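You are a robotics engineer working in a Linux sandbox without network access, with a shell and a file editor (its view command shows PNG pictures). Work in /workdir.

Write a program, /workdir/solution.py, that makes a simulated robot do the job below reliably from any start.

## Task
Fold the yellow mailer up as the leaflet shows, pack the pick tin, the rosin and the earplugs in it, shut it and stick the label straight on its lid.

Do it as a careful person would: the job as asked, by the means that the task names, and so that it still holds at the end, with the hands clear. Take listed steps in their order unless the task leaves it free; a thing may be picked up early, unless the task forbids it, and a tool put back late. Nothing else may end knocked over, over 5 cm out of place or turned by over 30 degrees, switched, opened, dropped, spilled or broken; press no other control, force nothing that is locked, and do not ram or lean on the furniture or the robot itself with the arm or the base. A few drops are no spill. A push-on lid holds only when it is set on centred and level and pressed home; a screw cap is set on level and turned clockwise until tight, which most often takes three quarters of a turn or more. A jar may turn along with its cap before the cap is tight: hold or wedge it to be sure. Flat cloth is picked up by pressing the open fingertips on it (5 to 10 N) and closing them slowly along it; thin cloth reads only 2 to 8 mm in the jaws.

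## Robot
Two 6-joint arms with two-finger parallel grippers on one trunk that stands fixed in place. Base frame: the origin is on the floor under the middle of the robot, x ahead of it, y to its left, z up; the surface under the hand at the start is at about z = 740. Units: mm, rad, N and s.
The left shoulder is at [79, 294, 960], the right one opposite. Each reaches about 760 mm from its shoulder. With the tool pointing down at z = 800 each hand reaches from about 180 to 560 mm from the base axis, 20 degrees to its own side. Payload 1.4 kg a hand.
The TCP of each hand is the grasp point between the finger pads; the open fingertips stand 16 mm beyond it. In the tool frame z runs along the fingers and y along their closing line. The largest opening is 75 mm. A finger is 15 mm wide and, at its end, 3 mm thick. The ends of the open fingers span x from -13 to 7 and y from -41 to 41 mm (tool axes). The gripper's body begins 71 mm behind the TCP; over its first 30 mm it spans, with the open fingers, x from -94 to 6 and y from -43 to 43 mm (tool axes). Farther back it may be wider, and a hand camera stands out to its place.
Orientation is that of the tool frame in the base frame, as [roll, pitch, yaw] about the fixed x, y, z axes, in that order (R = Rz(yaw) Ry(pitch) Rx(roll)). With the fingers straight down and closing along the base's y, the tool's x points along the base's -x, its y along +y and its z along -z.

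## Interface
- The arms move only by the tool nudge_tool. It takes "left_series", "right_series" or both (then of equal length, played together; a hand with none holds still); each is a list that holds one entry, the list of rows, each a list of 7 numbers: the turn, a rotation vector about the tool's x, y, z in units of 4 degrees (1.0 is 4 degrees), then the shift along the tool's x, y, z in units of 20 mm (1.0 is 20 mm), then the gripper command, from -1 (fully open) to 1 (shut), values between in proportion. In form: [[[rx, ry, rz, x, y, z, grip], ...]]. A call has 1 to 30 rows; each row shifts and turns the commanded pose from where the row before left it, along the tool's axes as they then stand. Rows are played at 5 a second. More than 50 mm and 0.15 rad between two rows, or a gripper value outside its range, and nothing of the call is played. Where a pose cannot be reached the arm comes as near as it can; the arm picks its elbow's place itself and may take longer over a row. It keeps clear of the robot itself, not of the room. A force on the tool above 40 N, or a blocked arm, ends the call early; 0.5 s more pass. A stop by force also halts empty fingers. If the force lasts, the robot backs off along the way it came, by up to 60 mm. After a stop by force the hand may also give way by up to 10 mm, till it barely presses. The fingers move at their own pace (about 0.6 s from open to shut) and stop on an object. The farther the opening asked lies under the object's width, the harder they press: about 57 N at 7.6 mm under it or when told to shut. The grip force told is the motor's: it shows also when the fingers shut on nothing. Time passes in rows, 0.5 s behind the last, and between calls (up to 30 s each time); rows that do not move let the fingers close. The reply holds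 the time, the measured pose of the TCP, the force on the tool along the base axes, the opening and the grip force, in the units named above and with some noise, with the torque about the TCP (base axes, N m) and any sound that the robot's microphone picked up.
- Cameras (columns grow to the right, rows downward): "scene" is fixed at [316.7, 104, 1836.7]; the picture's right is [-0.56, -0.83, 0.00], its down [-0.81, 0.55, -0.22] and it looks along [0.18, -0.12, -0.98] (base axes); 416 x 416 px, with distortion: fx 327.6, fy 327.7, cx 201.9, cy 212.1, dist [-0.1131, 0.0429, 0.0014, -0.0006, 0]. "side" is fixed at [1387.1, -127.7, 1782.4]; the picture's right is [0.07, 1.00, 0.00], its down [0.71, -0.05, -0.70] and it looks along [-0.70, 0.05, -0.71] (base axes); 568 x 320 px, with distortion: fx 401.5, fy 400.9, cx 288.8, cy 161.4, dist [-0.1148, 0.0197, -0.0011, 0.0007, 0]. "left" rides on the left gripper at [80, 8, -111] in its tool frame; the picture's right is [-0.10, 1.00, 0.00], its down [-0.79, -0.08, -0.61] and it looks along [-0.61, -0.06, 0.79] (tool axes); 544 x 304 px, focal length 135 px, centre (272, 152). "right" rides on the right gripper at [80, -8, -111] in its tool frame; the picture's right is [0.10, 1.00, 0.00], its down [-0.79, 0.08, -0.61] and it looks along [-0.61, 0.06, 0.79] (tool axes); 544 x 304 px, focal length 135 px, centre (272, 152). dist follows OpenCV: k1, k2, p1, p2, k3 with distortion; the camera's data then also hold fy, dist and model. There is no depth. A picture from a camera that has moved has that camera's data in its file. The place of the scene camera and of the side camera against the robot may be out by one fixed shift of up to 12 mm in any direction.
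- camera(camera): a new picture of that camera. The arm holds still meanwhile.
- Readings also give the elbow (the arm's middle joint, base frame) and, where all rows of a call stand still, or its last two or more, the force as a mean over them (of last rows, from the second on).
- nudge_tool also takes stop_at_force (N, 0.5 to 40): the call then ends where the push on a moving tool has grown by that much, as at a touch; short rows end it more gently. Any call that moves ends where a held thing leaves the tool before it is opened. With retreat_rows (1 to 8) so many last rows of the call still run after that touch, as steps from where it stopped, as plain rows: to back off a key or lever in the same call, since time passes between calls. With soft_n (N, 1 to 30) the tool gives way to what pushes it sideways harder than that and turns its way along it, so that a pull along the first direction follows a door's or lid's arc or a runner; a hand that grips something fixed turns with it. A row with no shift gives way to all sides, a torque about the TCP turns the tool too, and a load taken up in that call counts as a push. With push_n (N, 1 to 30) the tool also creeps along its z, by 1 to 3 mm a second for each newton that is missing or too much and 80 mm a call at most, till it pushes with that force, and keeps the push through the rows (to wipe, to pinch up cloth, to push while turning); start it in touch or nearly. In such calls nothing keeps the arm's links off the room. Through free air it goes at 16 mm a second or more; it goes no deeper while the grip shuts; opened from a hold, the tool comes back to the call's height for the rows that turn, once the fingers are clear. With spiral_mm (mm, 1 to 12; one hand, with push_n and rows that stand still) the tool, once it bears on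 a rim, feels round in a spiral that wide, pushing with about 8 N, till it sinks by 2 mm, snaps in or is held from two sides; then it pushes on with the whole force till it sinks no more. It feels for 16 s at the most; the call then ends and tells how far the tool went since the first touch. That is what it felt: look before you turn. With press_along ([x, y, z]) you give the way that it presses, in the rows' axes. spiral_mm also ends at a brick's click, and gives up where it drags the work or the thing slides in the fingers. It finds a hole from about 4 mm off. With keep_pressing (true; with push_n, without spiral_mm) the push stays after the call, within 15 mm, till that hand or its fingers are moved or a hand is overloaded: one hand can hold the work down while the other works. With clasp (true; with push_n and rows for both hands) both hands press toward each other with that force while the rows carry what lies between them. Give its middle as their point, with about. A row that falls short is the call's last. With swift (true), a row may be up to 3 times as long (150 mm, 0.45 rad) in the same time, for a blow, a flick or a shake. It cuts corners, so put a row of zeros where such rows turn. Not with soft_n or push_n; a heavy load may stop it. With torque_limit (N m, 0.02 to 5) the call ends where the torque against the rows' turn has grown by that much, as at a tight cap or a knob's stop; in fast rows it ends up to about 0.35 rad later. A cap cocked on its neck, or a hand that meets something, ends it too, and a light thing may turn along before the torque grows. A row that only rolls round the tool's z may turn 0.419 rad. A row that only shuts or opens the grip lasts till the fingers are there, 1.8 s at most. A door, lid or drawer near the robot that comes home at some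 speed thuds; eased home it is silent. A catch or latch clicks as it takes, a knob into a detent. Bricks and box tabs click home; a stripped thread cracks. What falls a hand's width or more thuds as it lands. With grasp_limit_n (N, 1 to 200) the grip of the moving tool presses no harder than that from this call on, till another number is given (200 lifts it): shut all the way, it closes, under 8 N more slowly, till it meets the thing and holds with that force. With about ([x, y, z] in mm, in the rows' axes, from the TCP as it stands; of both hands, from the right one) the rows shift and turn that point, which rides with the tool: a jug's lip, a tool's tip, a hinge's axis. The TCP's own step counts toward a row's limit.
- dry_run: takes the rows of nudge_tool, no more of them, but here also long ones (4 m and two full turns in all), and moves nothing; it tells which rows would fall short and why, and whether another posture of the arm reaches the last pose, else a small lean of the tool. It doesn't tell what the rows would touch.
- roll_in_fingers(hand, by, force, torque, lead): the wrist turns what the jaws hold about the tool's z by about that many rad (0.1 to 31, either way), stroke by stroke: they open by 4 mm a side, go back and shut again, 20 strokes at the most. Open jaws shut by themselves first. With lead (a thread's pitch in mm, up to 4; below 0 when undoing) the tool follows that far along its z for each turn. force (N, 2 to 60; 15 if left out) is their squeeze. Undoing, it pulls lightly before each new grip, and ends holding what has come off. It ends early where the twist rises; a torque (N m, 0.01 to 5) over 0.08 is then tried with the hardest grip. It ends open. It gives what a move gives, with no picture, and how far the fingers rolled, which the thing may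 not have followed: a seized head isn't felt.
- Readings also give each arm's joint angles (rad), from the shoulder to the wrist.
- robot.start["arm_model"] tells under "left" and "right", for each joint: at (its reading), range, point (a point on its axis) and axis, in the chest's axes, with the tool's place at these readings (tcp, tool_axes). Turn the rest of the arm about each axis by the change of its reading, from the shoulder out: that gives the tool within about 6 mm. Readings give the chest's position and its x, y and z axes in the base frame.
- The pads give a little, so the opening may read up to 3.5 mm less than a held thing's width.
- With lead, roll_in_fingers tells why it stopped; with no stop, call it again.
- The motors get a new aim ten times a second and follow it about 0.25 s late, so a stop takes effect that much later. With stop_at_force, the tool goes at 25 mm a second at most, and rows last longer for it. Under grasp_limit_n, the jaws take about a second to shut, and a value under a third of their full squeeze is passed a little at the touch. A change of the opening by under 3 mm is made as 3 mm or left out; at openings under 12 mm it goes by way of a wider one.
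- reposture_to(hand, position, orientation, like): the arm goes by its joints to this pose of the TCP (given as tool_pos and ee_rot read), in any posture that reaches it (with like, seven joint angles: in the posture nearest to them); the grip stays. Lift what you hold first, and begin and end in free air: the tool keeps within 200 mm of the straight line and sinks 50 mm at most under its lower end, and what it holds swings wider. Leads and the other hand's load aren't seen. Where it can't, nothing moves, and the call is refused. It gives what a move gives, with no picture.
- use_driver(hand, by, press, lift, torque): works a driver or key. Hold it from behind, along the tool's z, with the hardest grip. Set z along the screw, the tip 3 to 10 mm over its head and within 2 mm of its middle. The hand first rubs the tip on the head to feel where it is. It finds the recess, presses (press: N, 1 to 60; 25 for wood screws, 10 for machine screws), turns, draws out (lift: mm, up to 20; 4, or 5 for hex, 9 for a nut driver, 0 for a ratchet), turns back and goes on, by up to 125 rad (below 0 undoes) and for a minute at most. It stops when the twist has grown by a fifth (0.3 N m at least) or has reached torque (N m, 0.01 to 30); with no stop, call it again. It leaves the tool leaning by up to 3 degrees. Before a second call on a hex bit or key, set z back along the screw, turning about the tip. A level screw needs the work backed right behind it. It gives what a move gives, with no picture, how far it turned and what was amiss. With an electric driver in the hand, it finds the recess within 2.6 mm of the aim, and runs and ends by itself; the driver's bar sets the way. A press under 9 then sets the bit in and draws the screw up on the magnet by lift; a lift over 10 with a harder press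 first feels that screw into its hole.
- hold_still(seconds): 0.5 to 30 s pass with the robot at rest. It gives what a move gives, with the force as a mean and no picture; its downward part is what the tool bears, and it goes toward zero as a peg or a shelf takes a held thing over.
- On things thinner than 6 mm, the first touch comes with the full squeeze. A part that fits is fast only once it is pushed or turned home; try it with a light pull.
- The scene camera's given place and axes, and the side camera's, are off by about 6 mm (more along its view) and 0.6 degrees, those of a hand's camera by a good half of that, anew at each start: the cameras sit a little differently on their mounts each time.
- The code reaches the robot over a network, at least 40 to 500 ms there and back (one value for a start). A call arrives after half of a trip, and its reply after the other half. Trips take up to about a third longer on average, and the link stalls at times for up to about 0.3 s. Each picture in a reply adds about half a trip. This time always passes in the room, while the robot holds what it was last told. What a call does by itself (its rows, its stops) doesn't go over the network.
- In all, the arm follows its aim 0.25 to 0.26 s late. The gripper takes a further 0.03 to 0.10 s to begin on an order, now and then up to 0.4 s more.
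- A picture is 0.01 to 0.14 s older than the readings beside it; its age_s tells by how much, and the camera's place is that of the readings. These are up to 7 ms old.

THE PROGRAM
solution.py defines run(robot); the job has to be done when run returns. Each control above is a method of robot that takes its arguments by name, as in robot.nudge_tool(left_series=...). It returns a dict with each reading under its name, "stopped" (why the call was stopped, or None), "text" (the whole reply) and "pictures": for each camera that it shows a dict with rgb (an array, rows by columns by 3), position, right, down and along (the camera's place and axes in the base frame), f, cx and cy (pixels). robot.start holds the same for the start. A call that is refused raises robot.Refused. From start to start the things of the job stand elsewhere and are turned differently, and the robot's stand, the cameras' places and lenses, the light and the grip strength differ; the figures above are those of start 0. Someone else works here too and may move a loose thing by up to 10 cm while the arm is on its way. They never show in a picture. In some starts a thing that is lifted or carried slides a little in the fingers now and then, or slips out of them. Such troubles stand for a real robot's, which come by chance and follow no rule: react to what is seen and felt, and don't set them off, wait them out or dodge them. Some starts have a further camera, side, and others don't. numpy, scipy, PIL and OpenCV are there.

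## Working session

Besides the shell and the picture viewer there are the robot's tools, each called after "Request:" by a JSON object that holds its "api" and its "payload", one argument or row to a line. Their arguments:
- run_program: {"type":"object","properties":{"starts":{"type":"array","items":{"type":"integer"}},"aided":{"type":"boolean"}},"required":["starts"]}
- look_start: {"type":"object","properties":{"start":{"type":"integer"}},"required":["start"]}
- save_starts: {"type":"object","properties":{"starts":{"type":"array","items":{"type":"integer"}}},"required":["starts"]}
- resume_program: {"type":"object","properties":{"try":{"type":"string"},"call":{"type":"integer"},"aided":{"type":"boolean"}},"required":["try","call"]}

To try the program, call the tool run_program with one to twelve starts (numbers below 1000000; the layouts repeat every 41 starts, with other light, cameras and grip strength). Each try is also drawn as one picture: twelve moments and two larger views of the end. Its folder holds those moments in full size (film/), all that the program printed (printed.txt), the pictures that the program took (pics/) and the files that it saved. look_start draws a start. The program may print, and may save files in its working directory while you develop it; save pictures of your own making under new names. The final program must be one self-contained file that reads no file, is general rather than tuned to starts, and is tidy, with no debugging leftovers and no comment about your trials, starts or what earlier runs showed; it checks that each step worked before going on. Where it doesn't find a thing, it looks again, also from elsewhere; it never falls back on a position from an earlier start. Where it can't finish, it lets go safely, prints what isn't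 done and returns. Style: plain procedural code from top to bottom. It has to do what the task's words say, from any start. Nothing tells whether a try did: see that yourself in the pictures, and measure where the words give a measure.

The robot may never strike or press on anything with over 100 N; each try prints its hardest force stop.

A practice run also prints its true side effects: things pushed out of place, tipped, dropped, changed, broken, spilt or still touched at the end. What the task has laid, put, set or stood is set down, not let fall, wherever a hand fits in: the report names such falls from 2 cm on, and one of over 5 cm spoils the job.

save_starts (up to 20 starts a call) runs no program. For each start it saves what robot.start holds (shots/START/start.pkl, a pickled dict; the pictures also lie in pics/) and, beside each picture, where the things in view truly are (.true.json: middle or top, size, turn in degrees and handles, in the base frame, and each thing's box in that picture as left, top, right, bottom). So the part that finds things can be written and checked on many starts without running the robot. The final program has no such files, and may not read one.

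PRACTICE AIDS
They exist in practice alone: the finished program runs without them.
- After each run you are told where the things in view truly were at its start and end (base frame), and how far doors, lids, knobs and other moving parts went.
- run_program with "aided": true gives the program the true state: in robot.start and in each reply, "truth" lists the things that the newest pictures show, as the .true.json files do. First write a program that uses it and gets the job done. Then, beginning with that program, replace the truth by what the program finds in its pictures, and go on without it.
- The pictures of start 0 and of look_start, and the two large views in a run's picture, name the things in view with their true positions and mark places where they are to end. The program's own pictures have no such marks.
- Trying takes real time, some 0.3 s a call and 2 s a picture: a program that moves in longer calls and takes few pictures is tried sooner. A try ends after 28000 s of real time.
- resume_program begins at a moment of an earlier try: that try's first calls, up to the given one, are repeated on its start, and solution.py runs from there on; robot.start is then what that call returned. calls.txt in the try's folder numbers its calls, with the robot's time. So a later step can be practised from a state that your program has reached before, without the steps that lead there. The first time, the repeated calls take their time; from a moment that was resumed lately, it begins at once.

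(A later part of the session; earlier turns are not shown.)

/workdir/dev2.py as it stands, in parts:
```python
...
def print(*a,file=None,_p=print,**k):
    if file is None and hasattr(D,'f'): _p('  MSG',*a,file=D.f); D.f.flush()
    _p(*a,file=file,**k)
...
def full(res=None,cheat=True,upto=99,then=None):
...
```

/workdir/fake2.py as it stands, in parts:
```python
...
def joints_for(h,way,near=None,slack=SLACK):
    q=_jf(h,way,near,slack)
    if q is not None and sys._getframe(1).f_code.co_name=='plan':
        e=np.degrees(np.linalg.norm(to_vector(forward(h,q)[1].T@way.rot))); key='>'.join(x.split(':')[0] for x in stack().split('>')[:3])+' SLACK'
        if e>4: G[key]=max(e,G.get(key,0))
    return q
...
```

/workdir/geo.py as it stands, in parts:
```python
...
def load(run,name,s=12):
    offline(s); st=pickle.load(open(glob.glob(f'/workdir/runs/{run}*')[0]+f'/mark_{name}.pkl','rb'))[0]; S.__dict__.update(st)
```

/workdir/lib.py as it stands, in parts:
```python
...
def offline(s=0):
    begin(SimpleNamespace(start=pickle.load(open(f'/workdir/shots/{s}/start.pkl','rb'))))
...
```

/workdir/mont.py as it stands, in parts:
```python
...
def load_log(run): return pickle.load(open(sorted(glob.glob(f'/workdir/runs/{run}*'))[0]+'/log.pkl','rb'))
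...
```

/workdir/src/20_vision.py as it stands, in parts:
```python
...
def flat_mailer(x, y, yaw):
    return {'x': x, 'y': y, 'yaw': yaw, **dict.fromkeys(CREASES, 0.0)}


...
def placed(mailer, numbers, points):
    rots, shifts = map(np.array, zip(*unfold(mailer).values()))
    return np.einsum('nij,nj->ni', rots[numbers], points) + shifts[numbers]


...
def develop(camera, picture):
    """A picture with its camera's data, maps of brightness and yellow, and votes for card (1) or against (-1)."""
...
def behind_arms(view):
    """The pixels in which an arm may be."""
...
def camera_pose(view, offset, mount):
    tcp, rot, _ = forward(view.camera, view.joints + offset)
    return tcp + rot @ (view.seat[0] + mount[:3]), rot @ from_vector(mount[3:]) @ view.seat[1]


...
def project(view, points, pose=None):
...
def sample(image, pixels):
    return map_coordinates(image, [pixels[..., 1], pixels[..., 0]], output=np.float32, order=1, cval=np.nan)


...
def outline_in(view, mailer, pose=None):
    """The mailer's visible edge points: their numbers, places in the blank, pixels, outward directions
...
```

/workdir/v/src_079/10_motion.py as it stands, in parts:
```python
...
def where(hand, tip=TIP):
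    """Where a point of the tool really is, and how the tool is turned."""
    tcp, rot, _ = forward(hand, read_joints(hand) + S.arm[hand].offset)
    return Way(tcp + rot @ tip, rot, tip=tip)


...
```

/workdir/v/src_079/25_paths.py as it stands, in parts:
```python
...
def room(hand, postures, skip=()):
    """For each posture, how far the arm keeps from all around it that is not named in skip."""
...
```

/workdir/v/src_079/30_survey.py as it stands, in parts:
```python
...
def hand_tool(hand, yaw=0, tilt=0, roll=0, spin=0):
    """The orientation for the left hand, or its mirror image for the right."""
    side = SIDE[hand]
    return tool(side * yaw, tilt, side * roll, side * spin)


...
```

View /workdir/v/m.png

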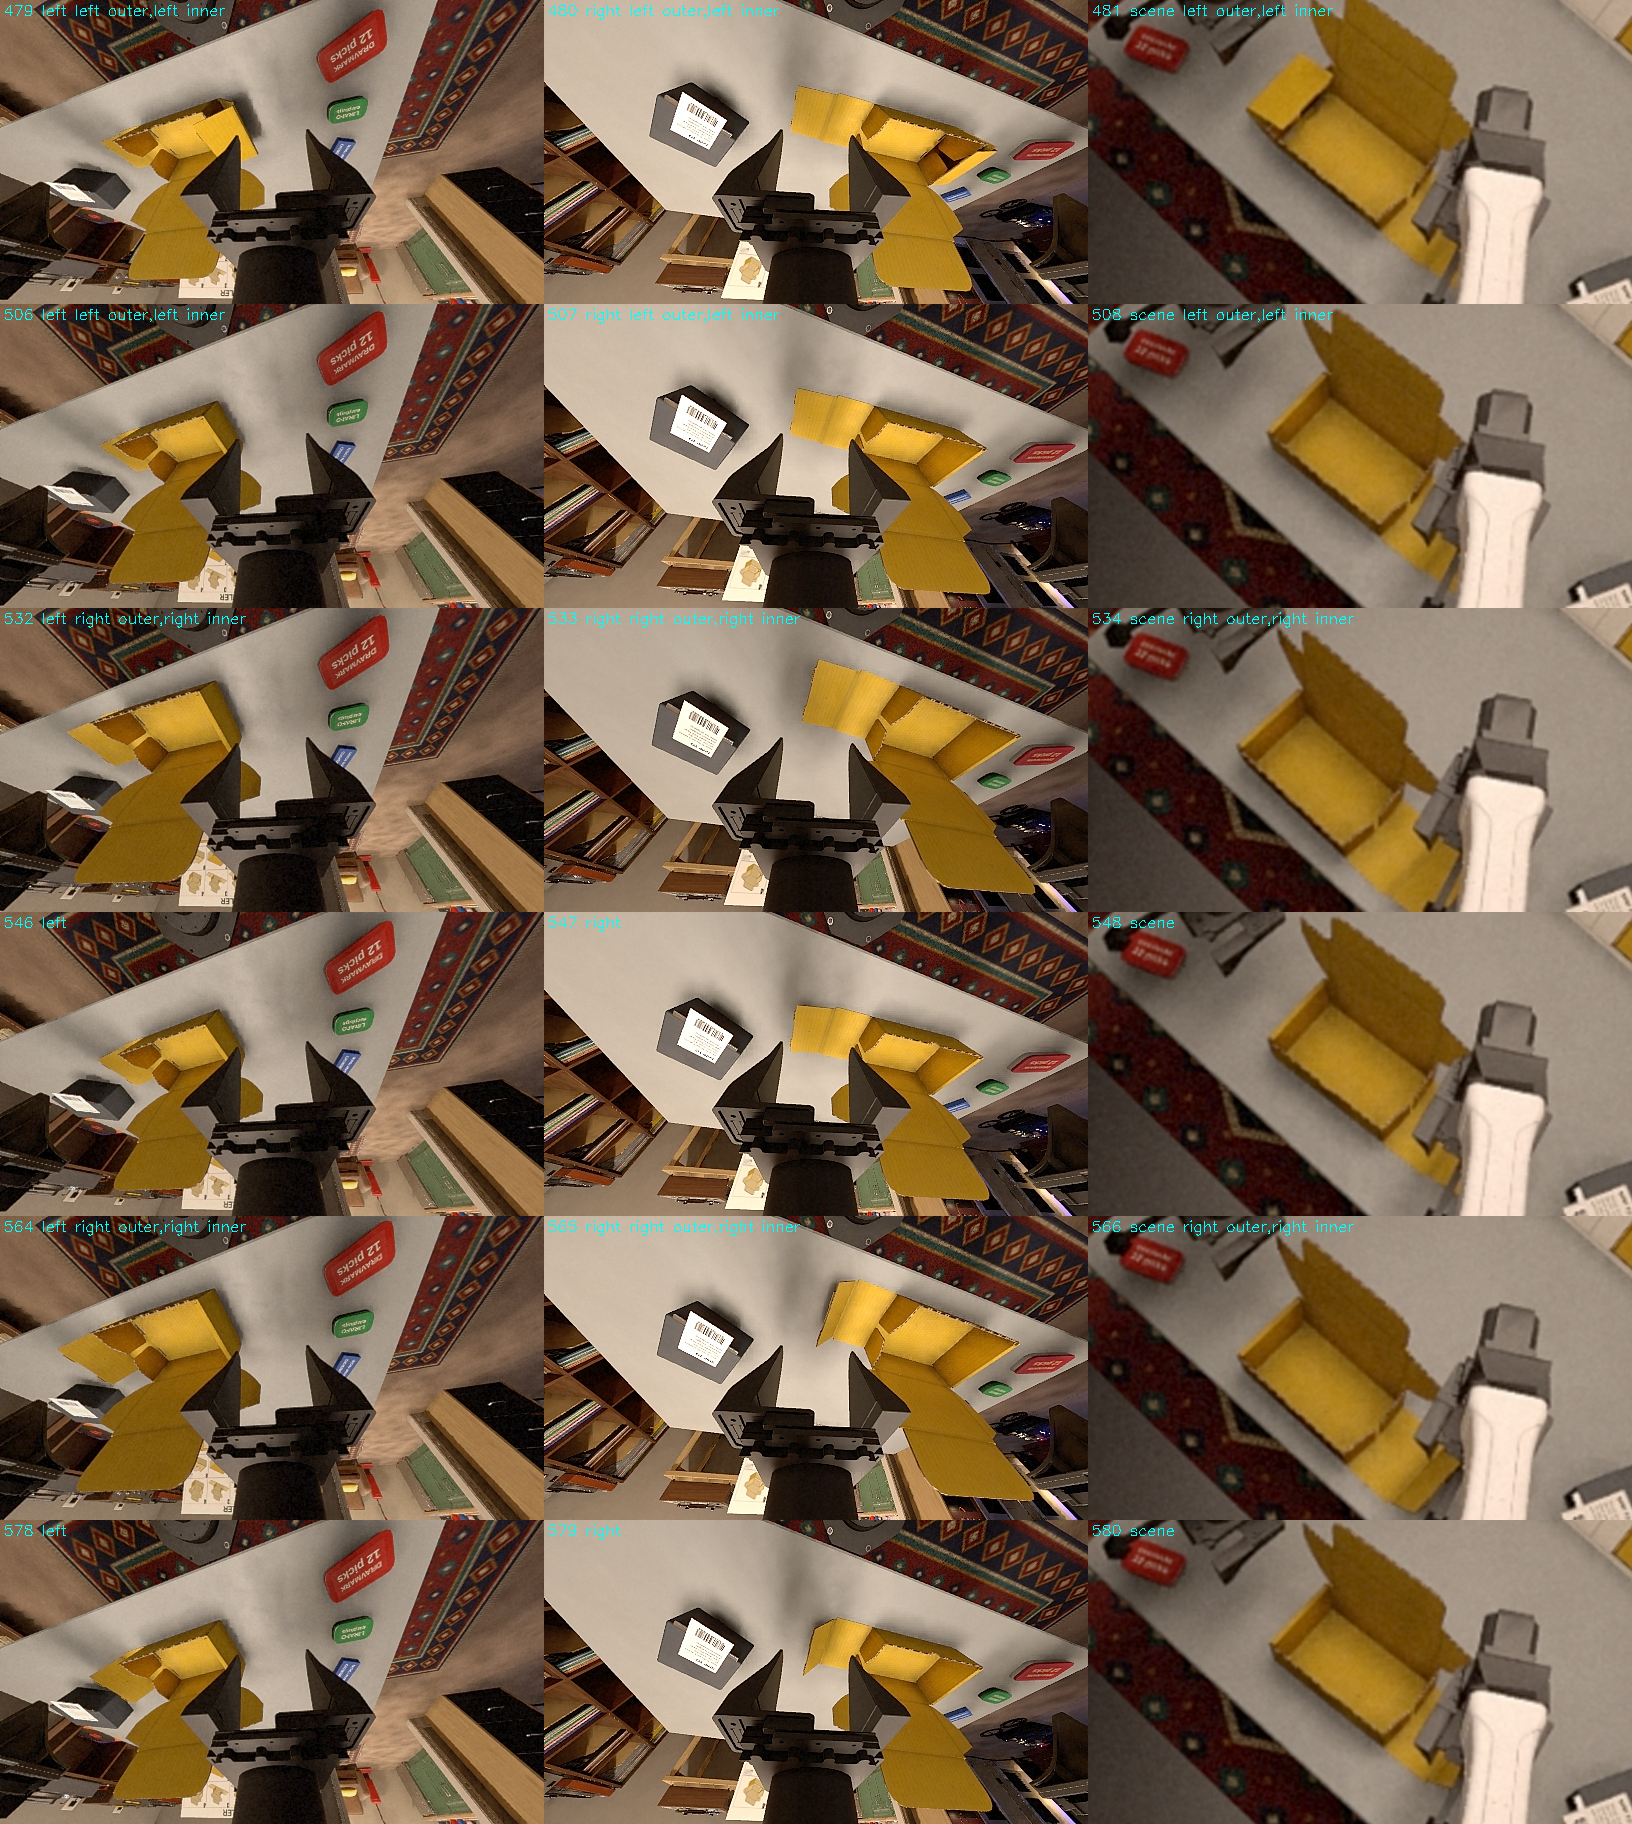

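```bash
cd /workdir && cat > t.py <<'EOF'
exec(open('/workdir/mont.py').read().split("if sys.argv[0]")[0])
L=load_log('079_start26'); E={e['cam']:e for e in L if e['n'] in(506,507)}
base={**flat_mailer(400,0,0),'front':85,'back':82}
ears={f'{h} {w} ear':86 for h in HANDS for w in('front','back')}
box={**base,**ears,**{f'{h} {k}':90 for h in HANDS for k in('outer','rim','inner')}}
states={'ears':({**base,**ears},['left front ear','left back ear','front','back']),'side':({**base,**ears,'left outer':48,'left inner':40},['left outer','left inner']),
 'wing':({**box,'left wing':88,'right wing':88,'tuck':45},['left wing','lid','tuck']),'shut':({**box,'left wing':90,'right wing':90,'tuck':90,'lid':91,'back':90},['lid'])}
def fake_view(h,qs):
    e=E[h]; S.reading=dict(e['reading']); S.arm=e['arm']; v=develop(h,e['pic'])
    for k in HANDS:
        j=np.zeros(7); j[JOINTS]=qs[k]-S.arm[k].offset; S.reading[k+'_joint angles']=j
    v.joints=qs[h]-S.arm[h].offset; v.place,v.axes=camera_pose(v,S.arm[h].offset,S.arm[h].mount); v.free=~behind_arms(v); return v
S.arm=E['left']['arm']; S.things={'stand':STAND}
for dx,dy,z,yaw,tilt,roll in [(-40,215,160,-10,5,0),(0,215,160,-10,20,0),(10,215,160,10,20,0),(30,215,170,10,25,0),(0,230,170,20,25,0),(30,215,190,0,35,0),(40,215,200,15,35,0),(20,230,190,20,30,-15),(20,200,200,20,30,-20),(60,215,220,15,40,-10)]:
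    qs={h:joints_for(h,Way(vec(400+dx,SIDE[h]*dy,TABLE+z),hand_tool(h,yaw,tilt,roll)),slack=2) for h in HANDS}
    if any(q is None for q in qs.values()): print(dx,dy,z,yaw,tilt,roll,'unreach',file=sys.stdout); continue
    vs=[fake_view(h,qs) for h in HANDS]; out=[]
    for nm,(m,ks) in states.items():
        S.mailer=m; names=['x','y','yaw',*ks]; J=[]
        for v in vs:
            n,p,px,nr,b=outline_in(v,m); J.append(np.array([((project(v,placed({**m,k:m[k]+1},n,p))-px)*nr).sum(1)*np.where(b,.4,1) for k in names]).T)
        J=np.vstack(J); sd=np.sqrt(np.diag(np.linalg.inv(J.T@J+1e-4*np.eye(len(names)))))*10
        out.append(f"{nm} n{len(J)} "+' '.join(f'{s:.1f}' for s in sd))
    S.mailer=states['side'][0]; S.arm['right'].goal=qs['right']
    print(dx,dy,z,yaw,tilt,roll,'room',round(room('left',qs['left'])[0]),'|',' | '.join(out),file=sys.stdout)
EOF
python t.py
```

```text
-40 215 160 -10 5 0 room 26 | ears n743 1.1 2.2 0.4 21.5 13.5 3.3 0.9 | side n766 1.0 2.3 0.5 2.3 5.0 | wing n662 1.2 1.8 0.8 10.8 1.9 3.0 | shut n614 1.2 1.8 0.9 4.8
0 215 160 -10 20 0 room 26 | ears n795 0.7 1.7 0.3 17.6 12.1 1.9 0.8 | side n792 0.7 1.9 0.3 1.9 4.8 | wing n829 0.8 1.3 0.5 8.6 1.5 2.8 | shut n744 0.7 1.5 0.6 2.6
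10 215 160 10 20 0 room 26 | ears n478 1.1 1.3 0.3 11.9 7.2 3.1 0.6 | side n486 0.9 1.3 0.4 2.4 5.2 | wing n540 1.7 0.9 0.7 8.2 1.6 2.3 | shut n405 1.3 1.1 0.8 4.6
30 215 170 10 25 0 room 35 | ears n361 1.8 1.3 0.5 14.1 7.9 12.4 0.7 | side n381 1.2 1.4 0.5 2.6 5.4 | wing n424 2.5 1.0 1.0 7.7 1.9 2.5 | shut n309 1.5 1.3 1.4 8.6
0 230 170 20 25 0 room 36 | ears n325 1.6 1.3 0.4 12.4 9.3 15.5 1.1 | side n338 1.8 1.3 0.7 2.4 5.0 | wing n364 2.8 1.0 1.4 7.0 2.5 3.2 | shut n248 2.1 1.3 1.6 119.7
30 215 190 0 35 0 room 36 | ears n434 1.6 1.5 0.4 10.9 8.0 6.0 0.7 | side n460 1.0 1.6 0.4 2.0 4.5 | wing n531 2.4 1.1 0.8 5.5 1.7 2.6 | shut n347 1.6 1.5 1.5 3.7
40 215 200 15 35 0 room 36 | ears n247 1.8 1.3 0.6 1000.0 11.7 1000.0 1.1 | side n260 2.0 1.4 0.9 3.1 6.5 | wing n271 3.1 1.3 2.2 6.7 2.5 3.2 | shut n170 1.6 1.8 1.4 90.5
20 230 190 20 30 -15 room 36 | ears n275 2.0 1.3 0.6 1000.0 11.2 1000.0 1.2 | side n291 1.7 1.4 0.8 2.5 5.3 | wing n303 2.6 1.2 1.7 7.5 2.3 3.1 | shut n201 1.9 1.7 1.7 111.5
20 200 200 20 30 -20 room 36 | ears n345 2.0 1.4 0.4 1000.0 10.7 1000.0 0.7 | side n358 1.1 1.5 0.5 3.1 6.2 | wing n340 3.4 1.4 1.1 7.2 2.3 2.7 | shut n172 2.3 2.2 2.0 124.2
60 215 220 15 40 -10 room 36 | ears n131 4.8 1.8 1.4 1000.0 509.6 1000.0 1.7 | side n152 2.1 1.8 1.4 5.3 10.9 | wing n163 3.1 1.3 2.4 6.5 2.3 3.2 | shut n14 4.7 4.0 2.8 282.0
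```

Request:
{"api": "look_start", "payload": {
  "start": 7
}}

```text
time: 0.0
left_tool_pos: [314.7, 107.1, 957.3]
left_ee_rot: [-3.133, 0.0, 3.135]
left_contact_force: [0.4, 0.0, 0.4]
left_wrist_torque: [0.0, 0.01, 0.01]
left_opening: 75.0
left_grip_force: 0.1
left_joint angles: [0.571, 0.318, 0.0, 1.545, 1.274, 1.562, 0.564]
left_elbow: [146.1, 245.2, 1211.0]
right_tool_pos: [355.7, -169.9, 957.3]
right_ee_rot: [3.131, 0.003, -3.14]
right_contact_force: [-0.4, -0.1, 0.0]
right_wrist_torque: [-0.02, -0.02, 0.03]
right_opening: 75.0
right_grip_force: 0.1
right_joint angles: [0.361, 0.349, 0.0, 1.503, 1.283, 1.562, 0.36]
right_elbow: [163.1, -260.9, 1208.0]
chest position: [0.1, 0.0, 959.9]
chest axes: [[1.0, 0.0, 0.0], [0.0, 1.0, 0.0], [0.0, 0.0, 1.0]]
pictures: runs/080_start7/pics/000_scene.png, runs/080_start7/pics/000_right.png, runs/080_start7/pics/000_left.png, runs/080_start7/pics/000_side.png
```

```bash
cd /workdir && ls shots/7 shots/7/pics; python - <<'EOF'
import json
for t in json.load(open('/workdir/shots/7/pics/000_scene.true.json'))[:60] if isinstance(json.load(open('/workdir/shots/7/pics/000_scene.true.json')),list) else json.load(open('/workdir/shots/7/pics/000_scene.true.json')).items():
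    s=str(t)
    if 'label' in s or 'leaflet' in s or 'feeder' in s: print(s[:600])
EOF
```

```text
shots/7:
pics
start.pkl

shots/7/pics:
000_left.json
000_left.png
000_left.true.json
000_right.json
000_right.png
000_right.true.json
000_scene.json
000_scene.png
000_scene.true.json
000_side.json
000_side.png
000_side.true.json
('things', [{'name': 'yellow mailer', 'centre': [446.0, -189.0, 741.0], 'size': [206.0, 118.0, 3.0], 'yaw': -109.0, 'tilt': 0, 'foot_top_z': [740.0, 743.0], 'box': [184, 190, 234, 221]}, {'name': 'pick tin', 'centre': [300.0, 225.0, 748.0], 'size': [95.0, 57.0, 16.0], 'yaw': -89.0, 'tilt': 0, 'foot_top_z': [740.0, 756.0], 'box': [123, 270, 139, 284]}, {'name': 'yellow mailer inside', 'top': [450.0, -190.0, 743.0], 'size': [162.0, 91.0], 'yaw': -109.0}, {'name': 'rosin', 'centre': [549.0, 254.0, 748.0], 'size': [72.0, 44.0, 16.0], 'yaw': -38.0, 'tilt': 0, 'foot_top_z': [740.0, 756.0], 'box': [9
```

```bash
cd /workdir && python - <<'EOF'
import json,glob
names={}
for s in range(40):
    for f in glob.glob(f'shots/{s}/pics/*.true.json'):
        d=json.load(open(f))
        for k,v in d.items():
            if k!='things': names.setdefault('KEY '+k,v)
        for t in d['things']: names.setdefault(t['name'],t)
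for k,v in names.items(): print(k, str({a:b for a,b in v.items() if a not in('name','box')})[:170] if isinstance(v,dict) else str(v)[:300]) if 'wall' not in k and 'ear' not in k.split() else 0
import cv2,numpy as np,pickle
T=[]
for r in ['079_start0','079_start2','079_start3','079_start5','079_start7','079_start12','079_start14','079_start26']:
    print(r,len(glob.glob(f'runs/{r}/pics/*.png')))
EOF
ls v | head -80
```

```text
KEY time_s 0.0
yellow mailer {'centre': [432.0, -45.0, 741.0], 'size': [206.0, 118.0, 3.0], 'yaw': -74.0, 'tilt': 0, 'foot_top_z': [740.0, 743.0]}
pick tin {'centre': [311.0, 261.0, 748.0], 'size': [95.0, 57.0, 16.0], 'yaw': -69.0, 'tilt': 0, 'foot_top_z': [740.0, 756.0]}
yellow mailer inside {'top': [436.0, -44.0, 743.0], 'size': [162.0, 91.0], 'yaw': -74.0}
rosin {'centre': [543.0, 288.0, 748.0], 'size': [72.0, 44.0, 16.0], 'yaw': -124.0, 'tilt': 0, 'foot_top_z': [740.0, 756.0]}
earplugs {'centre': [421.0, 304.0, 748.0], 'size': [74.0, 46.0, 17.0], 'yaw': -96.0, 'tilt': 0, 'foot_top_z': [740.0, 757.0]}
label {'centre': [408.0, -421.0, 815.0], 'size': [64.0, 90.0, 0.0], 'yaw': -97.0, 'tilt': 0, 'foot_top_z': [814.0, 816.0]}
yellow mailer right lid wing {'centre': [596.0, -347.0, 741.0], 'handles': [[596.0, -378.0, 741.0]], 'moves': 'turns', 'axis': [-0.93, 0.37, 0.0], 'pivot': [605.0, -321.0, 741.0], 'now': 0.0, 'shut_o
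label feeder {'centre': [516.0, -519.0, 777.0], 'size': [120.0, 118.0, 75.0], 'yaw': -72.0, 'tilt': 0, 'foot_top_z': [740.0, 815.0]}
yellow mailer lid {'centre': [534.0, -136.0, 741.0], 'moves': 'turns', 'axis': [-0.73, -0.68, 0.0], 'pivot': [495.0, -94.0, 741.0], 'now': -0.0, 'shut_open': [90.0, 0.0]}
yellow mailer left lid wing {'centre': [476.0, 186.0, 741.0], 'handles': [[478.0, 217.0, 741.0]], 'moves': 'turns', 'axis': [0.95, 0.32, 0.0], 'pivot': [484.0, 159.0, 741.0], 'now': 0.0, 'shut_open'
079_start0 33
079_start2 51
079_start3 93
079_start5 38
079_start7 36
079_start12 77
079_start14 34
079_start26 126
blank.npy
devlib_old.py
e129.pkl
e96.pkl
g.py
leaflet.png
m.png
m1.png
s0_left.png
s0_right.png
s0_scene.png
s0_side.png
src_079
src_old
things.pkl
z.py
```

```bash
cd /workdir && cat > t.py <<'EOF'
exec(open('/workdir/mont.py').read().split("if sys.argv[0]")[0])
Ts=[]
for s in (0,3,7,14,19,26,31,35):
    offline(s); st=S.reading; P_=st['pictures']
    c='side' if 'side' in P_ else 'scene'
    v=develop('scene',P_['scene'])
    x,y=np.meshgrid(np.arange(1100,600,-1.5),np.arange(400,-400,-1.5),indexing='ij')
    im=np.dstack([np.nan_to_num(sample(v.rgb[...,k],project(v,np.dstack([x,y,np.full(x.shape,760)])))) for k in range(3)]).astype('u1')
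    Ts.append(im)
cv2.imwrite('v/m.png',np.vstack([np.hstack(Ts[i:i+3] if len(Ts[i:i+3])==3 else Ts[i:]+[Ts[0]*0]) for i in (0,3,6)])[...,::-1])
EOF
python t.py
```

```text
(no output)
```

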